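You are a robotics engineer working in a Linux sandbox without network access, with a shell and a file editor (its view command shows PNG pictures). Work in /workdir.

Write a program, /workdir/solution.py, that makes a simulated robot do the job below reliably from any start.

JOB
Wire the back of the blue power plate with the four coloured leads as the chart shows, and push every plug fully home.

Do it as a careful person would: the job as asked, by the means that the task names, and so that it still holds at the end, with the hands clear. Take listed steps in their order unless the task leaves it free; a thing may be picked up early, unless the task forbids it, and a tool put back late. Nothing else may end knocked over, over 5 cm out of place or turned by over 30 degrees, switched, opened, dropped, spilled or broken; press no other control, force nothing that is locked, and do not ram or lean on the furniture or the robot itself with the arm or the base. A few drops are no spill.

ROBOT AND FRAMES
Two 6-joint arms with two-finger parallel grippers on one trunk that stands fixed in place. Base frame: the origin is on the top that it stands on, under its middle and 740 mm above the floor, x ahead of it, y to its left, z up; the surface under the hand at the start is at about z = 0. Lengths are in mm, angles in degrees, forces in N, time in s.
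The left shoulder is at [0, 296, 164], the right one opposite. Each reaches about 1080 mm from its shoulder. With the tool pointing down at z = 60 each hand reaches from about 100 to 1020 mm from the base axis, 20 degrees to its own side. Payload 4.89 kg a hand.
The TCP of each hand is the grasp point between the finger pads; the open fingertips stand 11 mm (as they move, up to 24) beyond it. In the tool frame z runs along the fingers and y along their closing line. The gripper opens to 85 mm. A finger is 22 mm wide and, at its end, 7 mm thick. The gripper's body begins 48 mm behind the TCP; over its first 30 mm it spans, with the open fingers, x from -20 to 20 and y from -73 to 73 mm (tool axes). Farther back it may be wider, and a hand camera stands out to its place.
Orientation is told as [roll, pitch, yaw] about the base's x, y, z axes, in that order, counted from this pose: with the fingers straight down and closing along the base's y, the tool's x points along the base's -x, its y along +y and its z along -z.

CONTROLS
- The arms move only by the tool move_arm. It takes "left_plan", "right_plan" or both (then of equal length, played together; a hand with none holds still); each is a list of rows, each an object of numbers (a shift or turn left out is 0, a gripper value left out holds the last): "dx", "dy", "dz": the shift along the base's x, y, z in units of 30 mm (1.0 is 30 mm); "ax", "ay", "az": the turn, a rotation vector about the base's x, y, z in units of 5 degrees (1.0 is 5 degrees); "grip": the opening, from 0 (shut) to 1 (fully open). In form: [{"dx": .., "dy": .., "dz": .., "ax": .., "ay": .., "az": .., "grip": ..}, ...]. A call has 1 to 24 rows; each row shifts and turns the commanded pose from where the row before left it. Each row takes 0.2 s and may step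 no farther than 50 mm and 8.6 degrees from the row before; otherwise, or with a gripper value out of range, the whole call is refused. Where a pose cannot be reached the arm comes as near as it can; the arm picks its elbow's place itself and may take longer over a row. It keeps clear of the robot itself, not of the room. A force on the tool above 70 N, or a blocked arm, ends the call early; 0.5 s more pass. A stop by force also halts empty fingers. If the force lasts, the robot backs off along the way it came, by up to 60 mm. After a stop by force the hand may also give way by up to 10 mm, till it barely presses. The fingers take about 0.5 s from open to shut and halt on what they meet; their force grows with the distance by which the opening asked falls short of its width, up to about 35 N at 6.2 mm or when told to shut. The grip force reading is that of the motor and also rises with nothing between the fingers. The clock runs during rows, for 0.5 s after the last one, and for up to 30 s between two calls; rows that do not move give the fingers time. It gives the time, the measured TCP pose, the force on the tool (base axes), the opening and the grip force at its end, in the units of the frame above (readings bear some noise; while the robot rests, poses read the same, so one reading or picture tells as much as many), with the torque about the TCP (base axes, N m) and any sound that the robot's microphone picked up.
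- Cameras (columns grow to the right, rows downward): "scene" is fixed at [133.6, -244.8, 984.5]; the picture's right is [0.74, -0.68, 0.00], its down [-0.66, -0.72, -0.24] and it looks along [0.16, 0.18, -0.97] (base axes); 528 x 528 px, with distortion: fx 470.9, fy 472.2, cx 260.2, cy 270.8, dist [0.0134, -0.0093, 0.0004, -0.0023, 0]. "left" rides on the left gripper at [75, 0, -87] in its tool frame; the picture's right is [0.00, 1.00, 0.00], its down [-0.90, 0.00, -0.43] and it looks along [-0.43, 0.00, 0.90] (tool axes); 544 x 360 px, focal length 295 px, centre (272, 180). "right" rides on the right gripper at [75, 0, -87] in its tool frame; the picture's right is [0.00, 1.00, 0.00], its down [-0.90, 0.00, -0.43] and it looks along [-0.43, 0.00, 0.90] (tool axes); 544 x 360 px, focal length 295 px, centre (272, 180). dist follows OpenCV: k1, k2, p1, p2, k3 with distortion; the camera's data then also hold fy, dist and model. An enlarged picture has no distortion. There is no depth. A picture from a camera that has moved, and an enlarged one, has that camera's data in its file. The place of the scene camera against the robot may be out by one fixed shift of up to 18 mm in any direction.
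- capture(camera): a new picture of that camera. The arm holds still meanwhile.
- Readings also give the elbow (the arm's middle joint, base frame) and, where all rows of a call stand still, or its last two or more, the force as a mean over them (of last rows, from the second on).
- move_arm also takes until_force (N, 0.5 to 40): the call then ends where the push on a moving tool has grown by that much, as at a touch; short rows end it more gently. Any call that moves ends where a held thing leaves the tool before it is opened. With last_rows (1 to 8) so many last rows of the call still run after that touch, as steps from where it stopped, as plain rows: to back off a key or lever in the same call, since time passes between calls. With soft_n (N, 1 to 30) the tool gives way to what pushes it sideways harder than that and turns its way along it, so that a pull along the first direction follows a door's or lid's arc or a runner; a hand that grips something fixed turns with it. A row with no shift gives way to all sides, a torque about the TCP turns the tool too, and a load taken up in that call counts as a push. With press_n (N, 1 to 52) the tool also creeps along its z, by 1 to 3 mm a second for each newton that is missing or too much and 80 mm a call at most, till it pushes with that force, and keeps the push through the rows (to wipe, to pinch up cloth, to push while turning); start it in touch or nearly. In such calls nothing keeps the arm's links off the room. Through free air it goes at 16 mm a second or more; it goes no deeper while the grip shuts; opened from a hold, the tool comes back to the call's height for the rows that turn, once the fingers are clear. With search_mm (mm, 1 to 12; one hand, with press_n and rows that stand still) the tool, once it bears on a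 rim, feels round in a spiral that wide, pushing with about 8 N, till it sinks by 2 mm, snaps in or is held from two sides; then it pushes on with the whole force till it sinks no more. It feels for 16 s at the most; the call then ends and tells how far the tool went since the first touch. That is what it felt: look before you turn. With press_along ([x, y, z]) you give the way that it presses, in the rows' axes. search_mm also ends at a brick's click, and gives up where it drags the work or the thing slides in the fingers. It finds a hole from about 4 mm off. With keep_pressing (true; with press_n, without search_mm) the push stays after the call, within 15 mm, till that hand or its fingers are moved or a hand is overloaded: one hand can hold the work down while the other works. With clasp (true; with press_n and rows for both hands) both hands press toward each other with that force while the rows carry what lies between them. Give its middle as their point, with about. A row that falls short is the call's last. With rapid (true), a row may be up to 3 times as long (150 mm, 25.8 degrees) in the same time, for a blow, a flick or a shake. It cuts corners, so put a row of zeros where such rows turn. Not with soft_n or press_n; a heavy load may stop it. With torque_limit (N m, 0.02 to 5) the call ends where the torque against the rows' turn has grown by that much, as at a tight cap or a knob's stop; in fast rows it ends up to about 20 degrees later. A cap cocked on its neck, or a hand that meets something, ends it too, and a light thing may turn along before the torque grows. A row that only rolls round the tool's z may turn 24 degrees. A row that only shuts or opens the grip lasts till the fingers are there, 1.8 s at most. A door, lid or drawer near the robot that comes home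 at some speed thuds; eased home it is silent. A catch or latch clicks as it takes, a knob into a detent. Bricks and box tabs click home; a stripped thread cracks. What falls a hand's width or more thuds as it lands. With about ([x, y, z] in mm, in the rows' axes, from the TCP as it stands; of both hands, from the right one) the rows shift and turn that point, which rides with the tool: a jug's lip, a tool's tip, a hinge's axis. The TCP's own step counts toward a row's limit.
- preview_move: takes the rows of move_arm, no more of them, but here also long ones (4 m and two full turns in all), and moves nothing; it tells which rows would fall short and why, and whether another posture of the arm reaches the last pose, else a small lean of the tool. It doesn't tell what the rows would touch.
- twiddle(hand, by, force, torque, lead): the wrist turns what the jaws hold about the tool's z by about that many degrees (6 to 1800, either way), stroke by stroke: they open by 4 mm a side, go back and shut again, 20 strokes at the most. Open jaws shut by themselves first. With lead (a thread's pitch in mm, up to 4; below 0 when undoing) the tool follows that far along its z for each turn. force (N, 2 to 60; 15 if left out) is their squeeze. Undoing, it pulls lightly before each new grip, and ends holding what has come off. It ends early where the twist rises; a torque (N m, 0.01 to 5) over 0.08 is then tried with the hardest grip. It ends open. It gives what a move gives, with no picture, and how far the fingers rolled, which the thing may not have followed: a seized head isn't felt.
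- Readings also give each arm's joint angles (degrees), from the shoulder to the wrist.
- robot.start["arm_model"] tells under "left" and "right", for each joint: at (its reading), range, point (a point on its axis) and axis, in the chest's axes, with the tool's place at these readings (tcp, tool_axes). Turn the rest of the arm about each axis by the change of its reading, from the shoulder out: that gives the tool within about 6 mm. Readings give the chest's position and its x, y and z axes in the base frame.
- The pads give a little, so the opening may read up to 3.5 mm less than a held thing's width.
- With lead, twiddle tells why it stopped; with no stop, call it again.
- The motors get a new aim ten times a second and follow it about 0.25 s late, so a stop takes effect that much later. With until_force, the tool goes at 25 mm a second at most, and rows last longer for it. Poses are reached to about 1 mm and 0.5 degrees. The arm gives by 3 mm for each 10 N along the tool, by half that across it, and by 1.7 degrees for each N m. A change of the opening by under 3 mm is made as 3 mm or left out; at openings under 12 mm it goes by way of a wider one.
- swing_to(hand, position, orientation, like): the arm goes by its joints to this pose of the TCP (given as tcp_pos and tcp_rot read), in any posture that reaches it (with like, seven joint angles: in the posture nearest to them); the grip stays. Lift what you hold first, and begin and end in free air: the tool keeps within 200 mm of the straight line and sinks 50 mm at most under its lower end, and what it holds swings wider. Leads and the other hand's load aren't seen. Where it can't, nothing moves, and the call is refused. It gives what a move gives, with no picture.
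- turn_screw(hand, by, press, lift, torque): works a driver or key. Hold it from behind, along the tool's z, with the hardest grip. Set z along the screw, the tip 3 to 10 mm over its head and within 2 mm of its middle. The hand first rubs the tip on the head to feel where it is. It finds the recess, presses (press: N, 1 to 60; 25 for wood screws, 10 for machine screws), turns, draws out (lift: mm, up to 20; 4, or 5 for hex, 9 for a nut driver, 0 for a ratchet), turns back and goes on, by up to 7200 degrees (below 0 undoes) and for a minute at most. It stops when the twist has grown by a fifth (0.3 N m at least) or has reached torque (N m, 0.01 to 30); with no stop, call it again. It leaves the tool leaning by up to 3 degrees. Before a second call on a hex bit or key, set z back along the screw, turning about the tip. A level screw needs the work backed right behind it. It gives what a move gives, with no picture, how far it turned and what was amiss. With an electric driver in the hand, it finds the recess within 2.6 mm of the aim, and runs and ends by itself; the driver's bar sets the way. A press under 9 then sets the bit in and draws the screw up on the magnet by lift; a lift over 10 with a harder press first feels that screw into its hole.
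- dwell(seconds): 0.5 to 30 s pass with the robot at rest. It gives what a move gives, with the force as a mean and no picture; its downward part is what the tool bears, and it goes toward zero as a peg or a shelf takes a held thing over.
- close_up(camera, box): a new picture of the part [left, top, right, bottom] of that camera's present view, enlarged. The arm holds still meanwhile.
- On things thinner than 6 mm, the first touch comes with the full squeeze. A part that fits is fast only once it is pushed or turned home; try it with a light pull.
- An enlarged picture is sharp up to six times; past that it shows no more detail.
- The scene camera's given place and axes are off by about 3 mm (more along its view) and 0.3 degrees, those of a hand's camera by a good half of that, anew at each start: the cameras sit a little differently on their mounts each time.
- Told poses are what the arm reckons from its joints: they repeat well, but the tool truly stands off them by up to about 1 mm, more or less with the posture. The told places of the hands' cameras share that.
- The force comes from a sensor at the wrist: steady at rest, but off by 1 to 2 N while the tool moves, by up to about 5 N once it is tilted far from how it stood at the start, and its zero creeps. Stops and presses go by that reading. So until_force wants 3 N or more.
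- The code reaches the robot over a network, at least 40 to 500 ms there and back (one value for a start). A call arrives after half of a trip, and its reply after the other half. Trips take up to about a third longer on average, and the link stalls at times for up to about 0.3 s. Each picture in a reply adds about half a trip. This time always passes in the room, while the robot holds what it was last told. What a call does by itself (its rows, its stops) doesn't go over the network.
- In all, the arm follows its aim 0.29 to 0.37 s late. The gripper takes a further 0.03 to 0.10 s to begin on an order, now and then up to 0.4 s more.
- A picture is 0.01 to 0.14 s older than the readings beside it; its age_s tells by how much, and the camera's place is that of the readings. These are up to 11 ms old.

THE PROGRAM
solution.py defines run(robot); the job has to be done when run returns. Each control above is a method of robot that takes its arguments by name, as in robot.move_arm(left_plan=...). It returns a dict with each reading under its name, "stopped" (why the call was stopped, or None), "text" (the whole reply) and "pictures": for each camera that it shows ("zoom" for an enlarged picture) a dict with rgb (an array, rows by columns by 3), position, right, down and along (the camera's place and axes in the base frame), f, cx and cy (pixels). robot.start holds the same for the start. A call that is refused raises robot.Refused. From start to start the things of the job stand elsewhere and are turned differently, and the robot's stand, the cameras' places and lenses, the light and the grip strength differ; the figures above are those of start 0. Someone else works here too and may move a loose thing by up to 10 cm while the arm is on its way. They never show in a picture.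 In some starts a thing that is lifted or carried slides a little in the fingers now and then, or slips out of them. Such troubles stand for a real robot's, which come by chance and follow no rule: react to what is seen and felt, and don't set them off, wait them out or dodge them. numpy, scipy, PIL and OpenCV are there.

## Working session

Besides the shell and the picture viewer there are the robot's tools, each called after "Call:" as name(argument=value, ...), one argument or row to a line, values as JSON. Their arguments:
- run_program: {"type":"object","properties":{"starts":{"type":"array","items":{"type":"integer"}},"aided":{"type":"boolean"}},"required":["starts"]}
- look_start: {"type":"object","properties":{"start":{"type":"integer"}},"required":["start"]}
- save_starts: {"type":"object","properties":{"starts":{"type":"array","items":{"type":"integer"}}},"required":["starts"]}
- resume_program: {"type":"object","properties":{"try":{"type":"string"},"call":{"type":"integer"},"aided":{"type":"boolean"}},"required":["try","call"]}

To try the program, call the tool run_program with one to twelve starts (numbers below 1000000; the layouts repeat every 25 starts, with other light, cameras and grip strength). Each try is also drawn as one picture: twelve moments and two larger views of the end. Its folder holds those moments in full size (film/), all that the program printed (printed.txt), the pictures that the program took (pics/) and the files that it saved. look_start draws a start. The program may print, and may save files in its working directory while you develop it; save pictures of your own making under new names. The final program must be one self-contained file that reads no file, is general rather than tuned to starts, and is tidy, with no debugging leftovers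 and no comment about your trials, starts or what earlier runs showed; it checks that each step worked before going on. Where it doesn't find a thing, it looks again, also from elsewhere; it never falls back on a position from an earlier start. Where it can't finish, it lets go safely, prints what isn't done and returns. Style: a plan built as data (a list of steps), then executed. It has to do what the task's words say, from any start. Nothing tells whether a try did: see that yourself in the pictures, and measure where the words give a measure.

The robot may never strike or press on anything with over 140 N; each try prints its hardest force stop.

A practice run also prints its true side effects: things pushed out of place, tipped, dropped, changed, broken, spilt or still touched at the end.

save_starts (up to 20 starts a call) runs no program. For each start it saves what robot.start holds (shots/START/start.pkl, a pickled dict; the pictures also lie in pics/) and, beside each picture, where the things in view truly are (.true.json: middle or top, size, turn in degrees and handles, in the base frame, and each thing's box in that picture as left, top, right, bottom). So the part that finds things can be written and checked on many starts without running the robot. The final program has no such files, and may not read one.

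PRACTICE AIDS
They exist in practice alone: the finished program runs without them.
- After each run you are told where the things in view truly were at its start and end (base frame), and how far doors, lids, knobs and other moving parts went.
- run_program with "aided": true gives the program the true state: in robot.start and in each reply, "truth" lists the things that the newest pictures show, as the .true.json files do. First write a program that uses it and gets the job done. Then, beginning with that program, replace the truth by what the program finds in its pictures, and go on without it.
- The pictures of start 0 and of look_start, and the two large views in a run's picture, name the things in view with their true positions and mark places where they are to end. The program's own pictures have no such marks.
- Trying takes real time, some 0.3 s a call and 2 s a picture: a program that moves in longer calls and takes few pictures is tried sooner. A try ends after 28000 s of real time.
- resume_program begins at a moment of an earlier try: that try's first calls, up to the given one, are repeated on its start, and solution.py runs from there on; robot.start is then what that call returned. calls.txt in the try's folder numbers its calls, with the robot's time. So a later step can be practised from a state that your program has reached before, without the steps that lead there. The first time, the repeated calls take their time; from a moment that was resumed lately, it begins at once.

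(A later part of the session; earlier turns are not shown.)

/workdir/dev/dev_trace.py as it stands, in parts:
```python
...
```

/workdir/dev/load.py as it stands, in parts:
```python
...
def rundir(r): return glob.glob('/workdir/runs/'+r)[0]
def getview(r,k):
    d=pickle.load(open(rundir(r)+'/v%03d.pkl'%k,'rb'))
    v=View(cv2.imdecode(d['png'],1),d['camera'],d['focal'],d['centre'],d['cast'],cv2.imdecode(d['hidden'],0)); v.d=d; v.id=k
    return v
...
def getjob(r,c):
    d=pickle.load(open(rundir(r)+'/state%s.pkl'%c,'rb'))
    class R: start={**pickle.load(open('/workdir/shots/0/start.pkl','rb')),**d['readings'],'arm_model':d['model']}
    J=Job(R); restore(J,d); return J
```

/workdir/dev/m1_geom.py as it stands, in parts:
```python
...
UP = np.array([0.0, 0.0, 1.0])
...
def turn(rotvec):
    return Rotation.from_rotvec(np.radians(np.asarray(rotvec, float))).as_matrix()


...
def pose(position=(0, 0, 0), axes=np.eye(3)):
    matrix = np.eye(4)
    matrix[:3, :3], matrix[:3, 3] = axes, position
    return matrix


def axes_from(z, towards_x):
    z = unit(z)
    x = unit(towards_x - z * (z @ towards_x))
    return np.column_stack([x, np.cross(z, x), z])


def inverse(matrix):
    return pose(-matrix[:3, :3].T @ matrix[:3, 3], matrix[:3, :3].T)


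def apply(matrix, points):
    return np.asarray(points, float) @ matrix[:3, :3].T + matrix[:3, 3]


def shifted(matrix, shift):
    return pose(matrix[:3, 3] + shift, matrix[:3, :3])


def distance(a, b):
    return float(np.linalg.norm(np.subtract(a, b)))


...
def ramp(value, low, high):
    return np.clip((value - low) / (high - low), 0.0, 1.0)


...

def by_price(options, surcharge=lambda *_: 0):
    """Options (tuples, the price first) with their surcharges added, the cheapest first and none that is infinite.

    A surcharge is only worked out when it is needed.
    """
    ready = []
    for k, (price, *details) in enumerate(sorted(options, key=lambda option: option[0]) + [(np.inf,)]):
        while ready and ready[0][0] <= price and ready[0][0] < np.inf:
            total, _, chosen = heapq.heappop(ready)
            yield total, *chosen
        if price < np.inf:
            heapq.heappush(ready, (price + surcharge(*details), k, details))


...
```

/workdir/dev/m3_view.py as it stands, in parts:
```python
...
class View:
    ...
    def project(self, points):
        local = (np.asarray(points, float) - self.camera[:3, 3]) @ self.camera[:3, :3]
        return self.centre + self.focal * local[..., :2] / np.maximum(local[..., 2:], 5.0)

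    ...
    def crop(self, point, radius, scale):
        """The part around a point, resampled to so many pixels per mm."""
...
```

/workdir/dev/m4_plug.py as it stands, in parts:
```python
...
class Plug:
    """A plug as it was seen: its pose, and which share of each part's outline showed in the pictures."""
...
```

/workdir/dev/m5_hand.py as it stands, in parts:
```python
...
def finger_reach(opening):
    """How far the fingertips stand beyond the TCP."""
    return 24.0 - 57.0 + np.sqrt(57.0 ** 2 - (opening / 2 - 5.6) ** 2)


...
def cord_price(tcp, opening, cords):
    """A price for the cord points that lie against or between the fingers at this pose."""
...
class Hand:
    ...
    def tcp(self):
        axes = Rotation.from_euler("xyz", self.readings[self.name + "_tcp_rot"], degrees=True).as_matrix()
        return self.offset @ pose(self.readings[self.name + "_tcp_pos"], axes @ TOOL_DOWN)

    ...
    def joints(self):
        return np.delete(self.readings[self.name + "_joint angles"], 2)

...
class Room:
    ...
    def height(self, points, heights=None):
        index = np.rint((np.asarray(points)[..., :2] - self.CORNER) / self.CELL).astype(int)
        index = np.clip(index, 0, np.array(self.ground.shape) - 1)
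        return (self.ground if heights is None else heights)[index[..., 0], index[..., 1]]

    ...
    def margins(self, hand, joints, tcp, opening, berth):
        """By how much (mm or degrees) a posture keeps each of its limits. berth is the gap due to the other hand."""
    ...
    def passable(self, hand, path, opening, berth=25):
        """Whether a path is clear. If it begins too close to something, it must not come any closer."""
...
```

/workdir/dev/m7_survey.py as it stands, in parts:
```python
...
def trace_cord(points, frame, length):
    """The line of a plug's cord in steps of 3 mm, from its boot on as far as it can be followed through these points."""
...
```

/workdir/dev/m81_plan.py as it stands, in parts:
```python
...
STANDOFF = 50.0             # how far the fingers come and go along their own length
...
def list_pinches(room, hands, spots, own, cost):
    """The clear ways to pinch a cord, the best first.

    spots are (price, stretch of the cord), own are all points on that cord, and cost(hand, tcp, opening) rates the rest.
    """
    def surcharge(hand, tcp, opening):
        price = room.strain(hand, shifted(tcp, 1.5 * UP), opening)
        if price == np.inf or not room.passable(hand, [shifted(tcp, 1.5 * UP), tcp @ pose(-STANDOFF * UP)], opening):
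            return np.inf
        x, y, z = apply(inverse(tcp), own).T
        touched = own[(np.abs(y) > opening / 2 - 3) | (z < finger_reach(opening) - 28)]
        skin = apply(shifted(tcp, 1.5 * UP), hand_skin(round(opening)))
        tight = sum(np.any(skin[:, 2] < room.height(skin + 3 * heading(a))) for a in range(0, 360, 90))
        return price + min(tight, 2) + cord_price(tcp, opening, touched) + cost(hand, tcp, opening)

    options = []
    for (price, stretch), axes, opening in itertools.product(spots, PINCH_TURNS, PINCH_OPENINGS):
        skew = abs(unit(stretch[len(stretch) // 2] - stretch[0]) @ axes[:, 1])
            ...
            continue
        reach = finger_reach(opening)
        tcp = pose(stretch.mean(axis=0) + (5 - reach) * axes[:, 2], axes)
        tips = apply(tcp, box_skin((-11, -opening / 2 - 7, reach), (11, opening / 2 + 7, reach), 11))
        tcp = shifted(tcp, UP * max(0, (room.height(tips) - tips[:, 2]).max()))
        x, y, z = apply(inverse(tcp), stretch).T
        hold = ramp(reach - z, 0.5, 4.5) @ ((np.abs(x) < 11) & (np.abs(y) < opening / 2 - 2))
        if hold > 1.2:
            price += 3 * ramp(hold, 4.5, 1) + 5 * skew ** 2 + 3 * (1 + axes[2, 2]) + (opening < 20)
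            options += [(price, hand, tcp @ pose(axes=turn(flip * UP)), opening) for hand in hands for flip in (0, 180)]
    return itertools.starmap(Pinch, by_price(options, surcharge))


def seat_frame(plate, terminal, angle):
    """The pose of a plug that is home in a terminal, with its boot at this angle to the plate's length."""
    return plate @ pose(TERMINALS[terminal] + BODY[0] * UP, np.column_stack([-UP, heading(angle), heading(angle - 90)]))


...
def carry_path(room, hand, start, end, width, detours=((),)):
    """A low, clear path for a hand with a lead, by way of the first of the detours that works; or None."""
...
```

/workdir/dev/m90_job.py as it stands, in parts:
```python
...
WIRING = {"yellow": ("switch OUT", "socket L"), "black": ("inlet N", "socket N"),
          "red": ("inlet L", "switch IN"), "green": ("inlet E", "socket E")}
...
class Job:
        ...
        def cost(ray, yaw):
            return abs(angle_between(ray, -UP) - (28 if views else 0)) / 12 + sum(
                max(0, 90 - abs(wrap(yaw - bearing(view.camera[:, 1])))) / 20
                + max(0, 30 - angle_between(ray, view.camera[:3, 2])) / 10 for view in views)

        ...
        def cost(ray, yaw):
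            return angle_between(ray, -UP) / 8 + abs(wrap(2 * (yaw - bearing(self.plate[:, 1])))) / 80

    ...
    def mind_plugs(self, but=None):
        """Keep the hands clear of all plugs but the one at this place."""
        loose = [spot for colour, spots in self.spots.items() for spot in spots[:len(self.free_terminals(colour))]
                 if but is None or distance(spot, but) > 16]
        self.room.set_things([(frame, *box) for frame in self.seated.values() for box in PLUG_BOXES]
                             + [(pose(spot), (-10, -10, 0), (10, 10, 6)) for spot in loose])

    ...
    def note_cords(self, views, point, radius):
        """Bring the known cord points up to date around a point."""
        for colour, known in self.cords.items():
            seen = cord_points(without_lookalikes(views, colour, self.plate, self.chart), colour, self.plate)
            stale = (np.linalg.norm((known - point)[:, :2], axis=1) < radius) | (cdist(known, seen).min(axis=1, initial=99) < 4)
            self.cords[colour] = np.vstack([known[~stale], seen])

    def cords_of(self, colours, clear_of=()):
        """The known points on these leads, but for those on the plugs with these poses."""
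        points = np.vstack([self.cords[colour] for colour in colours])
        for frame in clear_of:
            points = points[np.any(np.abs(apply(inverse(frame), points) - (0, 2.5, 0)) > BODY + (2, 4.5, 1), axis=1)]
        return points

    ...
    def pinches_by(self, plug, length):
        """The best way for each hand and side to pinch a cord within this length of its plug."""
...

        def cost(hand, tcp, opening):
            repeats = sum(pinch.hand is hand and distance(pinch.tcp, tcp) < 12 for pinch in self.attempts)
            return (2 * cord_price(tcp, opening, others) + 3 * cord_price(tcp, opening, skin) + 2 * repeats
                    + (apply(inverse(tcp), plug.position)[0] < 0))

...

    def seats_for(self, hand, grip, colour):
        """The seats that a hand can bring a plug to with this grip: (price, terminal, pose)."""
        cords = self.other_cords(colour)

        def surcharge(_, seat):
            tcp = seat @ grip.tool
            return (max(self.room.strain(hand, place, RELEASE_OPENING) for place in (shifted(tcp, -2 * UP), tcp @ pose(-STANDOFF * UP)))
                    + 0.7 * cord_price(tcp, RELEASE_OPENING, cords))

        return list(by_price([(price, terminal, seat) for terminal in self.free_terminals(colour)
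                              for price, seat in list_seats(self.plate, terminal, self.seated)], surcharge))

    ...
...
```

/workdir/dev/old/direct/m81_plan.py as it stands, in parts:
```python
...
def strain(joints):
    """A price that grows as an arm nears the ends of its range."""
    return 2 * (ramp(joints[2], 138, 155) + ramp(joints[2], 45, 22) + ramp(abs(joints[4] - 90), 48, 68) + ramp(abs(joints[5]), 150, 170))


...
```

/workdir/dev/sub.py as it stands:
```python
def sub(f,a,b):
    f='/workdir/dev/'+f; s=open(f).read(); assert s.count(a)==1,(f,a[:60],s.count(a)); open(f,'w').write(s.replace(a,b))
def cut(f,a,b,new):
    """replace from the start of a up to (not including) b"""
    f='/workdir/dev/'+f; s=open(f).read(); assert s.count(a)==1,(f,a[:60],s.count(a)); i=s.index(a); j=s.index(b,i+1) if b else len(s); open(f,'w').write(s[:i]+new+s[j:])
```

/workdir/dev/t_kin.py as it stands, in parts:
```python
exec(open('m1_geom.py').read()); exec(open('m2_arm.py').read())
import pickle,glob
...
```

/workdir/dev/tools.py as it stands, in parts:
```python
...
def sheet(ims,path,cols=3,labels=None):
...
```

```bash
            elif distance(spot, anchor) < lead_length(colour) - 50:
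                spots.append((price + (110 - v * cord_side(terminals[0])) / 150, spot))
        chosen = []
        for price, spot in by_price(spots):
            if all(distance(spot, other) > 70 for _, other in chosen):
                chosen.append((price, spot))
        return chosen[:10]

    def plan_meeting(self, giver, start, held, colour):
        """The best way for a giver at this pose to hold out a plug that sits like this in its hand; or None."""
        taker, frame, options = giver.partner, start @ held, []
        spots, roll = self.meeting_spots(colour, frame[:3, 3]), giver.arm.joints(start)[5]
        for grip in fitting_grips(held)[:4]:
            seats = [(price + self.drag_price(colour, frame, seat), taker.arm.joints(seat @ grip.tool)[5])
                     for price, _, seat in self.seats_for(taker, grip, colour)]
            if seats:
                least = min(seats)[0]
                seats = [(price - least, turned) for price, turned in seats]
                options += [(grip.price + least + price + extra, grip, pose(spot, rotation @ frame[:3, :3]), seats)
                            for price, rotation in meeting_turns(start, frame @ grip.tool) for extra, spot in spots]

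        def surcharge(grip, goal, seats):
            tcp = goal @ inverse(held)
            price = np.inf if taker.arm.joints(goal @ grip.tool) is None else self.room.strain(giver, tcp, RELEASE_OPENING)
            if price == np.inf:
                return price
            with self.room.standing(giver, tcp, CORD_WIDTH):
                price += abs(giver.arm.joints(tcp)[5] - roll) / 200 + self.reception_price(taker, goal @ grip.tool, seats)
            return price if price == np.inf else price + self.room.strain(giver, tcp @ pose(-2 * STANDOFF * UP), RELEASE_OPENING) / 2

        for price, grip, goal, _ in itertools.islice(by_price(options, surcharge), 8):
            path = carry_path(self.room, giver, start, goal @ inverse(held), CORD_WIDTH)
            if path is not None:
                return Meeting(price, grip, goal, path)
        return None

    def drag_price(self, colour, frame, seat):
        """A price for how far a lead's other plug is dragged if the one at this pose goes to that seat."""
        return sum(3 * ramp(distance(spot, seat[:3, 3]) - lead_length(colour), -70, 130)
                   for spot in self.spots[colour] if distance(spot, frame[:3, 3]) > 10)

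    def plan_delivery(self, taker, start, grip, colour):
        """The best seat for a plug that a taker at this pose holds: (terminal, seat, path); or None."""
        roll, anchor = taker.arm.joints(start)[5], self.anchor(colour)
        seats = by_price(self.seats_for(taker, grip, colour), lambda _, seat: abs(taker.arm.joints(seat @ grip.tool)[5] - roll) / 90
                         + self.drag_price(colour, start, seat))
        for _, terminal, seat in itertools.islice(seats, 8):
            aside = [apply(self.plate, (TERMINALS[terminal][0], cord_side(terminal) * v, 115)) for v in (150, 115, 80)]
            detours = [[point] for point in aside if anchor is not None and distance(point, anchor) < lead_length(colour) - 45]
            path = carry_path(self.room, taker, start, shifted(seat @ grip.tool, HOVER * UP), PLUG_WIDTH, detours + [[]])
            if path is not None:
                return terminal, seat, path
        return None

    def plan_laying(self, hand, start, colour):
        """A path on which a hand at this pose lays what it holds of a lead where it can be taken well; or None."""
        spots = apply(self.plate, lattice(range(-280, 341, 20), range(-230, 181, 15), [6]).reshape(-1, 3))
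        room_around = self.room.height(spots, ndimage.distance_transform_edt(self.room.ground < 3) * self.room.CELL)
        anchor = self.anchor(colour)
        stretch = np.linalg.norm(spots - (self.plate[:3, 3] if anchor is None else anchor), axis=1) - lead_length(colour)
        prices = (3 * ramp(room_around, 65, 25) + np.maximum(0, stretch + 60) / 60 + np.linalg.norm(spots - start[:3, 3], axis=1) / 250
                  + 3 * ramp(cdist(spots, self.other_cords(colour)).min(axis=1, initial=99), 50, 10))
        for place in self.laid:
            prices += 2 * ramp(np.linalg.norm(spots - place, axis=1), 80, 30)
        allowed = (room_around > 24) & ((stretch < -55) | (anchor is None))
        givers = [taker.partner for taker in self.hands
                  if any(self.seats_for(taker, grip, colour) for grip in GRIPS if grip.price == 0)] or self.hands

        def access(spot):
            return min(8, *(self.room.strain(giver, pose(spot + 25 * UP, turn(yaw * UP) @ TOOL_DOWN), 22)
                            + self.room.strain(giver, pose(spot + 140 * UP, turn(yaw * UP) @ TOOL_DOWN), 22)
                            for giver in givers for yaw in (0, 120, 240)))

        for _, spot in itertools.islice(by_price(zip(prices[allowed], spots[allowed]), access), 40):
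            for swing in (0, -45, 45, -90, 90):
                tcp = pose(spot + (finger_reach(0) + 10) * UP, turn(swing * UP) @ upright(start)[:3, :3])
                if self.room.strain(hand, tcp, RELEASE_OPENING) < np.inf:
                    path = carry_path(self.room, hand, start, tcp, PLUG_WIDTH)
                    if path is not None:
                        return path
        return None

    def choose_pinch(self, plugs):
        """The best way to go on with one of these plugs: (plug, pinch, meeting). With no meeting it is first laid elsewhere."""
        options = [(pinch.price + 4 * ramp(plug.score, 0.75, 0.5), plug, pinch) for plug in plugs for pinch in self.pinches_by(plug, 60)]
        best, choice = 30, None
        for price, plug, pinch in by_price(options):
            if price + 3 < best:
                self.mind_plugs(but=plug.position)
                meeting = self.plan_meeting(pinch.hand, pinch.tcp, inverse(pinch.tcp) @ plug.frame, plug.colour)
                if meeting is not None and price + meeting.price < best:
                    best, choice = price + meeting.price, (plug, pinch, meeting)
        if choice is None or choice[1].price > 7 + 2 * len(self.laid):
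            for price, plug, pinch in by_price((pinch.price, plug, pinch) for plug in plugs for pinch in self.pinches_by(plug, 110)):
                if (choice is None or price < choice[1].price - 2) and self.plan_laying(pinch.hand, pinch.tcp, plug.colour):
                    choice = plug, pinch, None
                    break
        if choice is None:
            raise Setback("the fingers cannot get at the lead")
        self.mind_plugs(but=choice[0].position)
        trace_choice(choice, self.plate)  #D
        return choice

    # ------------------------------------------------------------ handling a lead

    def take(self, pinch, plug=None):
        """Close the fingers on a cord, after a last look at its plug from close by."""
        _, hand, tcp, opening = pinch
        self.attempts.append(pinch)
        if not (self.rig.travel(hand, tcp @ pose(-STANDOFF * UP), opening) and hand.can_reach([tcp])):
            raise Setback("the hand cannot get to the lead")
        if plug is not None:
            view = hand.picture(plug.position, 75)
            seen = track_plug([view], plug.colour, plug.frame, (0.5, 150.0))
            shift, ray = seen.position - plug.position, unit(plug.position - view.camera[:3, 3])
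            trace_plug("before grip", seen, [view], self.plate, plug.frame)  #D
            if seen.score < 0.5 * plug.score or np.linalg.norm(shift) > 4:
                raise Setback("the plug is not where it was")
            tcp = shifted(tcp, (shift - ray * shift[2] / ray[2]) * 0.7)
        hand.follow([tcp @ pose(-14 * UP)], 0.4)
        hand.creep(tcp, 7)
        note("pinched", hand.tcp[:3, 3] - tcp[:3, 3], hand.grip(0))  #D
        if not 0.5 < hand.grip(0) < 8:
            self.let_go(hand)
            raise Setback("the fingers did not close on the cord")

    def carry(self, hand, colour, path):
        """Move what a hand holds of a lead along a path, without pulling on the lead."""
        width, start = hand.opening, hand.aim
        if not self.rig.make_room(hand):
            raise Setback("the other hand is in the way")
        self.cords[colour] = np.zeros((0, 3))
        arrived = hand.follow(path, 0.7, until_force=9)
        if hand.opening < 0.4 * width:
            raise Setback("the lead slipped out of the fingers")
        if not arrived:
            steps = [start] + subdivide([start] + path, 10, 5)
            here = np.argmin([distance(apply(step, 100 * BALL), apply(hand.aim, 100 * BALL)) for step in steps])
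            hand.follow(steps[here::-1][:4], 0.4)
            raise Setback("the lead is caught")

    def let_go(self, hand):
        hand.grip(RELEASE_OPENING)
        ways = [hand.aim @ pose(-back * UP) for back in (2 * STANDOFF, STANDOFF, 25)]
        hand.follow([next((way for way in ways if self.room.passable(hand, [ways[-1], way], RELEASE_OPENING, 0)), ways[-1])], 0.4)

    def lay_down(self, hand, colour):
        """Put whatever a hand holds of a lead on the bench and let go."""
        path = self.plan_laying(hand, hand.aim, colour) if hand.opening > 0.5 else None
        if path is not None:
            with contextlib.suppress(Setback):
                self.carry(hand, colour, path)
        self.laid.append(hand.aim[:3, 3])
        note("laid", hand.name, apply(inverse(self.plate), hand.aim[:3, 3]).round(), hand.opening)  #D
        self.let_go(hand)

    def see_held(self, giver, colour, expected):
        """The pose of the plug that a giver holds out."""
        point = expected[:3, 3]

        @functools.cache
        def blocked(ray):
            return 7 * ramp(gap_to_hand(giver.aim, CORD_WIDTH, point + np.outer(np.arange(-160, 160, 4), ray)), 9, -4)

        views = [self.rig.picture(giver, point, 80)] if apply(inverse(giver.aim), point)[0] > 0 else []
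        views = self.rig.look_around([giver.partner], point, 230, 110, views, blocked)
        if len(views) < 2:
            raise Setback("the plug that is held out cannot be viewed")
        plug = track_plug(views, colour, expected)
        if plug.score < 0.72:
            plug = max(filter(None, [plug, fit_plug(views, colour, point)]), key=lambda fit: fit.score)
        trace_plug("held", plug, views, self.plate, expected, expected)  #D
        if plug.score < 0.5:
            raise Setback("the plug that is held out is not in sight")
        return plug.frame

    def receive(self, taker, colour, frame):
        """Close a taker's fingers on the plug that its partner holds out. Returns the grip and the delivery, or None."""
        for grip in fitting_grips(inverse(taker.partner.tcp) @ frame):
            tcp = frame @ grip.tool
            far = tcp @ pose(-2 * STANDOFF * UP)
            with self.room.standing(taker.partner, self.room.rests[taker.partner], OPEN):
                delivery = self.room.strain(taker, tcp, GRIP_OPENING) < np.inf and self.plan_delivery(taker, tcp, grip, colour)
            if (delivery and self.room.strain(taker, tcp, GRIP_OPENING, 0) < np.inf and self.room.passable(taker, [tcp, far], GRIP_OPENING, 0)
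                    and self.rig.travel(taker, far, GRIP_OPENING) and taker.can_reach([tcp])):
                arrived = taker.follow([tcp @ pose(-25 * UP)], 0.5) and taker.creep(tcp, 6)
                if arrived and abs(taker.grip(0) - PLUG_WIDTH) < 1.3:
                    note("received", round(bearing(grip.tool[:, 2])), taker.opening)  #D
                    return grip, delivery
                note("MISSED", arrived, taker.opening)  #D
                self.let_go(taker)
                break
        return None

    def hand_over(self, giver, colour, meeting):
        """Pass the plug by which a giver has pinched the cord to its partner. Returns the grip and the delivery."""
        for _ in range(3):
            self.carry(giver, colour, meeting.path)
            with self.room.standing(giver, giver.aim, CORD_WIDTH):
                frame = self.see_held(giver, colour, meeting.frame)
                received = self.receive(giver.partner, colour, frame)
            if received:
                with self.room.standing(giver.partner, giver.partner.aim, PLUG_WIDTH):
                    self.let_go(giver)
                return received
            meeting = self.plan_meeting(giver, giver.aim, inverse(giver.aim) @ frame, colour)
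            if meeting is None:
                break
        raise Setback("the plug cannot be handed over")

''')
s=open('m90_job.py').read()
s=s.replace('grip.width','PLUG_WIDTH')
open('m90_job.py','w').write(s)
sub('m90_job.py','if self.room.posture(hand, shifted(tcp, 4 * UP), PLUG_WIDTH) is None:','if self.room.strain(hand, shifted(tcp, 4 * UP), PLUG_WIDTH) == np.inf:')
sub('m90_job.py','''Feel a held plug into a terminal. Returns whether its pin went in.''','''Feel a held plug into a terminal.''')
sub('m90_job.py','''                return True
            hand.follow([shifted(hand.aim, (HOVER''','''                return
            hand.follow([shifted(hand.aim, (HOVER''')
sub('m90_job.py','''            self.check_held(hand, grip)
        return False
''','''        raise Setback("the plug does not go in")
''')
cut('m90_job.py','        options = []\n        for hand, yaw in','        self.seated[terminal] = seat\n','''        options = []
        for hand, yaw in itertools.product(self.calibrated, range(0, 360, 15)):
            tcp = pose(top, turn(yaw * UP) @ TOOL_DOWN)
            price = self.room.strain(hand, shifted(tcp, -2 * UP), 0)
            if price < np.inf:
                options.append((price + cord_price(tcp, 0, cords) + 3 * self.rig.resting(hand)
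                                + abs(hand.arm.joints(tcp)[5] - hand.joints[5]) / 100, hand, tcp))
''')
cut('m90_job.py','    def carry_out','    def plan(self','''    def plug_in(self, colour):
        """Take up a loose plug of a lead and put it home in its terminal, or else in a handier place."""
        self.inspect_plate()
        plug, pinch, meeting = self.choose_pinch(self.loose_plugs(colour))
        self.take(pinch, plug)
        self.spots[colour] = [spot for spot in self.spots[colour] if distance(spot, plug.position) > 8]
        holder = pinch.hand
        if meeting is None:
            return self.lay_down(holder, colour)
        try:
            grip, (terminal, seat, path) = self.hand_over(holder, colour, meeting)
            holder = holder.partner
            note("deliver", terminal, round(bearing((inverse(self.plate) @ seat)[:, 1])))  #D
            self.carry(holder, colour, path)
            self.insert(holder, grip, colour, seat)
        except Setback:
            self.lay_down(holder, colour)
            raise
        self.seated[terminal] = seat
        self.let_go(holder)
        self.press_home(terminal)

    def connect(self, colour, count):
        """See to it that this many plugs of a lead are home in their terminals."""
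        for _ in range(3):
            if 2 - len(self.free_terminals(colour)) >= count:
                self.laid.clear()
                return
            self.plug_in(colour)
        raise Setback("the plug cannot be brought to its terminal")

    def finish(self):
        self.mind_plugs()
        self.inspect_plate()  #D
        if not all([self.rig.make_room(hand) for hand in self.hands]):
            raise Setback("a hand is not clear")

''')
cut('dev_trace.py','def trace_choice','def _snapshot','''def trace_choice(choice, plate):
    plug, k, m = choice; h = inverse(k.tcp) @ plug.frame
    note("choice", k.hand.name, "p%.1f" % k.price, apply(inverse(plate), plug.position).round()[:2], "x%d t%d o%d" % (h[0, 3], angle_between(k.tcp[:3, 2], -UP), k.opening),
         *(["m%.1f" % m.price, apply(inverse(plate), m.frame[:3, 3]).round()[:2], "s%d" % round(bearing(m.grip.tool[:, 2]))] if m else ["LAY"]))
''')
E
python3 e.py; cat t5.py; cat > t8.py <<'E'
from load import *
r,c=sys.argv[1],sys.argv[2]; J=getjob(r,c); P=pickle.load(open(rundir(r)+'/plugs.pkl','rb')); plugs=[]
for k in map(int,sys.argv[3:]):
    title,ids,colour,frame,sh=[p for p in P if k in p[1]][0]
    plugs.append(Plug(colour,frame,sh)); J.note_cords([getview(r,i) for i in ids],frame[:3,3],80)
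J.spots[colour]=[p.position for p in plugs]
for p in plugs:
    t=time.time()
    for k in J.pinches_by(p,60): trace_choice((p,k,None),J.plate)
    print('pinches %.1fs'%(time.time()-t))
t=time.time()
try: ch=J.choose_pinch(plugs)
except Setback as e: print(e)
print('choose %.1fs'%(time.time()-t))
E
python3 t8.py 015_start0 36 24 27;python3 t8.py 015_start0 184 75; python3 t8.py 015_start0 464 175
```

```text
from load import *
import re
for r,sets in (('014_start0',[(91,94),(153,)]),('014_start4',[(21,24),(94,97)]),('014_start12',[(66,69),(106,109)])):
    class R: start=pickle.load(open('../shots/%s/start.pkl'%r.split('start')[1],'rb'))
    J=Job(R); J.calibrated=J.hands; J.plate=pickle.load(open(rundir(r)+'/bench.pkl','rb'))[0]
    views=[getview(r,k) for k in range(9,15)]; J.overview=lambda:views; J.map_bench(); J.survey()
    for ks in sets:
        plugs=[]
        for k in ks:
            _,ids,colour,frame,_=[p for p in pickle.load(open(rundir(r)+'/plugs.pkl','rb')) if p[1][0]==k][0]
            J.rig.look_around=lambda *a:[getview(r,j) for j in ids]
            plugs+=filter(None,[J.examine(colour,frame[:3,3])])
        print(r,[(p.colour,round(p.score,2)) for p in plugs]); t=time.time(); m=J.choose_move(plugs); print('  t',round(time.time()-t,1))
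choice right p4.1 [  27. -159.] x8 t45 o22 LAY
choice left p4.4 [  27. -159.] x8 t45 o22 LAY
choice left p7.3 [  27. -159.] x-6 t29 o22 LAY
choice right p7.3 [  27. -159.] x-6 t29 o22 LAY
pinches 8.5s
choice left p11.9 [211. -69.] x-1 t45 o14 LAY
choice right p13.4 [211. -69.] x16 t14 o22 LAY
choice left p14.3 [211. -69.] x17 t14 o22 LAY
choice right p16.5 [211. -69.] x-16 t14 o22 LAY
pinches 0.4s
choice left p4.4 [  27. -159.] x8 t45 o22 m6.4 [ 50. -55.] s30
choose 28.5s
choice right p0.8 [161.  42.] x4 t29 o22 LAY
choice left p1.8 [161.  42.] x-4 t29 o22 LAY
choice right p1.8 [161.  42.] x-4 t29 o22 LAY
choice left p1.9 [161.  42.] x10 t29 o22 LAY
pinches 4.2s
choice right p0.8 [161.  42.] x4 t29 o22 m6.7 [100. -55.] s0
choose 21.3s
choice left p3.1 [106.  81.] x29 t0 o22 LAY
choice right p3.7 [106.  81.] x29 t0 o22 LAY
choice left p4.0 [106.  81.] x-29 t0 o22 LAY
choice right p4.0 [106.  81.] x-29 t0 o22 LAY
pinches 0.6s
choice left p3.1 [106.  81.] x29 t0 o22 m5.6 [ -0. 110.] s15
choose 21.9s
```

```bash
cd /workdir/dev; cat > e.py <<'E'
from sub import *
sub('m1_geom.py','def by_price(options, surcharge=lambda *_: 0):','def by_price(options, surcharge=lambda *_: 0, usual=0.0):')
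sub('m1_geom.py','''    A surcharge is only worked out when it is needed.
''','''    A surcharge is only worked out when it is needed, and none is expected to be under the usual one.
''')
sub('m1_geom.py','ready[0][0] <= price and','ready[0][0] <= price + usual and')
sub('m81_plan.py','by_price(options, surcharge))','by_price(options, surcharge, 0.5))')
sub('m90_job.py','itertools.islice(by_price(options, surcharge), 8):\n            path = carry_path(self.room, giver','itertools.islice(by_price(options, surcharge, 1.5), 8):\n            path = carry_path(self.room, giver')
sub('m81_plan.py','''        price = room.strain(hand, shifted(tcp, 1.5 * UP), opening)
        if price == np.inf or not room.passable(hand, [shifted(tcp, 1.5 * UP), tcp @ pose(-STANDOFF * UP)], opening):
            return np.inf
        x, y, z = apply(inverse(tcp), own).T
        touched = own[(np.abs(y) > opening / 2 - 3) | (z < finger_reach(opening) - 28)]
''','''        price = room.strain(hand, shifted(tcp, 1.5 * UP), opening)
        if price == np.inf or room.strain(hand, tcp @ pose(-STANDOFF * UP), opening) == np.inf:
            return np.inf
''')
sub('m81_plan.py','''        return price + min(tight, 2) + cord_price(tcp, opening, touched) + cost(hand, tcp, opening)
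''','''        return price + min(tight, 2)
''')
cut('m81_plan.py','''            price += 3 * ramp(hold''','def seat_frame','''            x, y, z = apply(inverse(tcp), own).T
            touched = own[(np.abs(y) > opening / 2 - 3) | (z < reach - 28)]
            price += 3 * ramp(hold, 4.5, 1) + 5 * skew ** 2 + 6 * (1 + axes[2, 2]) + (opening < 20) + cord_price(tcp, opening, touched)
            options += [(price + cost(way, opening), way, opening) for way in (tcp, tcp @ pose(axes=turn(180 * UP)))]
    return {hand: itertools.starmap(Pinch, by_price([(price, hand, *rest) for price, *rest in options], surcharge, 0.3)) for hand in hands}


''')
sub('m81_plan.py','''"""The clear ways to pinch a cord, the best first.''','''"""For each hand, the clear ways to pinch a cord, the best first.''')
sub('m81_plan.py','cost(hand, tcp, opening) rates','cost(tcp, opening) rates')
cut('m90_job.py','''        def cost(hand, tcp, opening):''','    def seats_for','''        def cost(tcp, opening):
            repeats = sum(distance(pinch.tcp, tcp) < 10 and np.trace(pinch.tcp[:3, :3].T @ tcp[:3, :3]) > 2.8 for pinch in self.attempts)
            return (2 * cord_price(tcp, opening, others) + 3 * cord_price(tcp, opening, skin) + 2 * repeats
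                    + (tcp[:3, 0] @ plug.frame[:3, 1] > 0))

        best = {}
        for pinches in list_pinches(self.room, self.hands, spots, own, cost).values():
            for pinch in itertools.islice(pinches, 25):
                best.setdefault((pinch.hand, pinch.tcp[:3, 0] @ plug.frame[:3, 1] > 0), pinch)
        return list(best.values())

''')
E
python3 e.py; cat > t8.py <<'E'
from load import *
# t8.py RUN:CALL:view,view ... [plan]
ims=[];labs=[]
for a in sys.argv[1:]:
    if ':' not in a: continue
    r,c,ks=a.split(':'); J=getjob(r,c); P=pickle.load(open(rundir(r)+'/plugs.pkl','rb')); plugs=[]; V={}
    for k in map(int,ks.split(',')):
        title,ids,colour,frame,sh=[p for p in P if k in p[1]][0]
        plugs.append(Plug(colour,frame,sh)); J.note_cords([getview(r,i) for i in ids],frame[:3,3],80); V[plugs[-1]]=getview(r,k)
    J.spots[colour]=[p.position for p in plugs]
    for p in plugs:
        t=time.time(); K=sorted(J.pinches_by(p,60),key=lambda k:k.price)
        print(a,['%s%.1f'%(k.hand.name[0],k.price) for k in K],'%.1fs'%(time.time()-t))
        v=V[p].crop(p.position,55,3); im=v.rgb.copy(); own=J.cords_of([colour],[p.frame]); line=trace_cord(own,p.frame,110)
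        for q in v.project(J.cords_of(WIRING,[p.frame])): cv2.circle(im,tuple(q.round().astype(int)),1,(255,0,255),-1)
        cv2.polylines(im,[v.project(line).round().astype(np.int32)],False,(255,255,255)); 
        if 'z' in sys.argv: print(line[:14,2].round(1))
        if K:
            k=K[0]; trace_choice((p,k,None),J.plate)
            for s in(-1,1):
                g=k.opening/2; cv2.polylines(im,[v.project(apply(k.tcp,[(x,s*y,finger_reach(k.opening)) for x,y in((-11,g),(11,g),(11,g+7),(-11,g+7))])).round().astype(np.int32)],True,(0,255,255))
        ims.append(im); labs.append(v and a.split('start')[1])
    if 'plan' in sys.argv:
        t=time.time()
        try: ch=J.choose_pinch(plugs)
        except Setback as e: print(e)
        print('choose %.1fs'%(time.time()-t))
sheet(ims,'../v/a.png',min(4,len(ims)),labs)
E
python3 t8.py 015_start0:36:24,27 015_start0:184:75 015_start0:464:175 015_start17:573:227,230 015_start17:540:214 015_start17:185:91 z
```

```text
015_start0:36:24,27 ['r5.0', 'l5.3', 'l7.7', 'r7.7'] 0.4s
[6.1 6.  5.9 5.7 6.1 7.  7.  7.5 7.8 8.3 8.7 9.  8.4 8.1]
choice right p5.0 [  27. -159.] x8 t45 o22 LAY
015_start0:36:24,27 ['l12.8', 'r13.5', 'l14.4', 'r16.6'] 0.3s
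[6.2 6.2 6.1 6.  6.  5.9 5.5 5.8 5.5 5.7 5.4 5.2 4.9 4.9]
choice left p12.8 [211. -69.] x-1 t45 o14 LAY
015_start0:184:75 ['r1.3', 'l2.3', 'r2.3', 'l2.4'] 0.5s
[13.7 16.  18.3 19.8 21.5 23.5 25.3 27.3 29.3 31.3 33.2 34.8]
choice right p1.3 [161.  42.] x4 t29 o22 LAY
015_start0:464:175 ['l3.2', 'r3.7', 'l4.2', 'r4.2'] 0.3s
[12.5 14.4 16.4 18.  19.2 20.7 22.6 24.4 26.2 28.3 30.4 32.3 34.1 35.7]
choice left p3.2 [106.  81.] x30 t0 o22 LAY
015_start17:573:227,230 ['r3.7', 'r4.7'] 0.2s
[13.7 15.1 16.4 17.8 19.1 20.5 21.8 23.2 24.5]
choice right p3.7 [-111.   80.] x8 t29 o22 LAY
015_start17:573:227,230 ['r17.8'] 0.6s
[5.5 5.3 5.2 5.1 5.  4.7 4.5 4.7 4.8 4.5 4.7 4.7 4.3 4.1]
choice right p17.8 [   4. -153.] x-18 t45 o22 LAY
015_start17:540:214 ['r1.0', 'l5.0'] 0.6s
[10.5 11.6 12.8 12.9 13.  13.1 13.6 13.9 14.4 15.  15.8 16.9 17.6 18.5]
choice right p1.0 [ 27. 117.] x26 t14 o22 LAY
015_start17:185:91 ['r2.3', 'r3.3'] 0.5s
[40.  40.7 41.4 42.6 43.7 44.7 45.6 46.1 46.5 47.  47.7 48.5 49.3 50.8]
choice right p2.3 [116. -30.] x0 t14 o22 LAY
```

View /workdir/v/a.png

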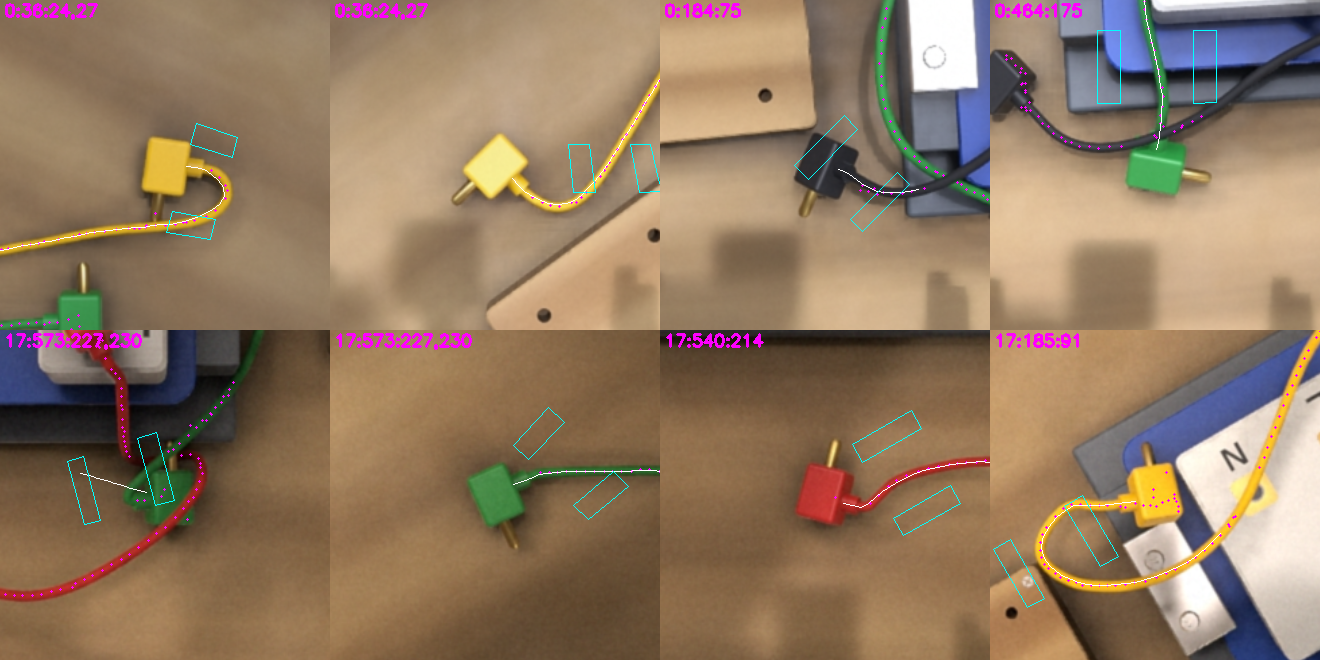

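```bash
cd /workdir/dev; cat > q.py <<'E'
from load import *
for r,c,k in (('015_start0',36,27),('015_start17',573,230)):
    J=getjob(r,c); P=pickle.load(open(rundir(r)+'/plugs.pkl','rb'))
    title,ids,colour,frame,sh=[p for p in P if k in p[1]][0]; p=Plug(colour,frame,sh); J.note_cords([getview(r,i) for i in ids],frame[:3,3],80)
    J.spots[colour]=[p.position]; J.mind_plugs(but=p.position)
    own=J.cords_of([colour],[frame]); line=trace_cord(own,frame,60); skin=apply(frame,PLUG_SKIN)
    for k in (0,1,2,3,7):
        s=line[k:k+8]; axes=axes_from(-UP,s[0]-s[-1]); o=22.; tcp=pose(s.mean(0)+(5-finger_reach(o))*axes[:,2],axes)
        x, y, z = apply(inverse(tcp), own).T; touched = own[(np.abs(y) > o / 2 - 3) | (z < finger_reach(o) - 28)]
        print(k,'skin %.1f own %.1f'%(cord_price(tcp,o,skin),cord_price(tcp,o,touched)),[round(cord_price(tcp,o,J.cords[c]),1) for c in WIRING],J.room.height(s).max(),[np.array(list(J.room.margins(h,h.arm.joints(tcp),shifted(tcp,1.5*UP),o,25))).round() for h in J.hands if h.arm.joints(tcp) is not None])
E
python3 q.py
```

```text
0 skin 5.8 own 0.0 [3.6, 0.0, 0.0, 0.0] 0.0 [array([ 46.,  -9., 104., 307.,  70., 179., -44.,   0.]), array([  2.,  -9., 104., 858., 174.,  56., 431.,   0.])]
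1 skin 3.3 own 0.0 [3.5, 0.0, 0.0, 0.0] 0.0 [array([ 46.,  -9., 104., 307.,  71., 178., -39.,   0.]), array([  2.,  -9., 104., 859., 176.,  58., 431.,   0.])]
2 skin 2.6 own 0.0 [3.7, 0.0, 0.0, 0.0] 0.0 [array([ 47.,  -9., 104., 307.,  72., 177., -29.,   0.]), array([  2.,  -9., 104., 859., 177.,  60., 431.,   0.])]
3 skin 2.6 own 0.0 [3.7, 0.0, 0.0, 0.0] 0.0 [array([ 43.,  -9., 104., 307.,  73., 177., -16.,   0.]), array([  2.,  -9., 103., 860., 178.,  62., 431.,   0.])]
7 skin 1.9 own 0.0 [3.8, 0.0, 0.0, 0.0] 0.0 [array([  7.,  -9., 103., 307.,  77., 177.,  24.,   0.]), array([  3.,  -9., 103., 862., 181.,  65., 432.,   0.])]
0 skin 6.1 own 0.0 [0.0, 0.0, 0.0, 2.7] 0.0 []
1 skin 1.5 own 0.0 [0.0, 0.0, 0.0, 2.8] 0.0 []
2 skin 0.0 own 0.0 [0.0, 0.0, 0.0, 2.8] 0.0 []
3 skin 0.0 own 0.0 [0.0, 0.0, 0.0, 2.8] 0.0 []
7 skin 0.0 own 0.0 [0.0, 0.0, 0.0, 2.8] 0.0 [array([  -7.,    0.,   31.,  305.,  -31.,  160., -107.,    0.])]
```

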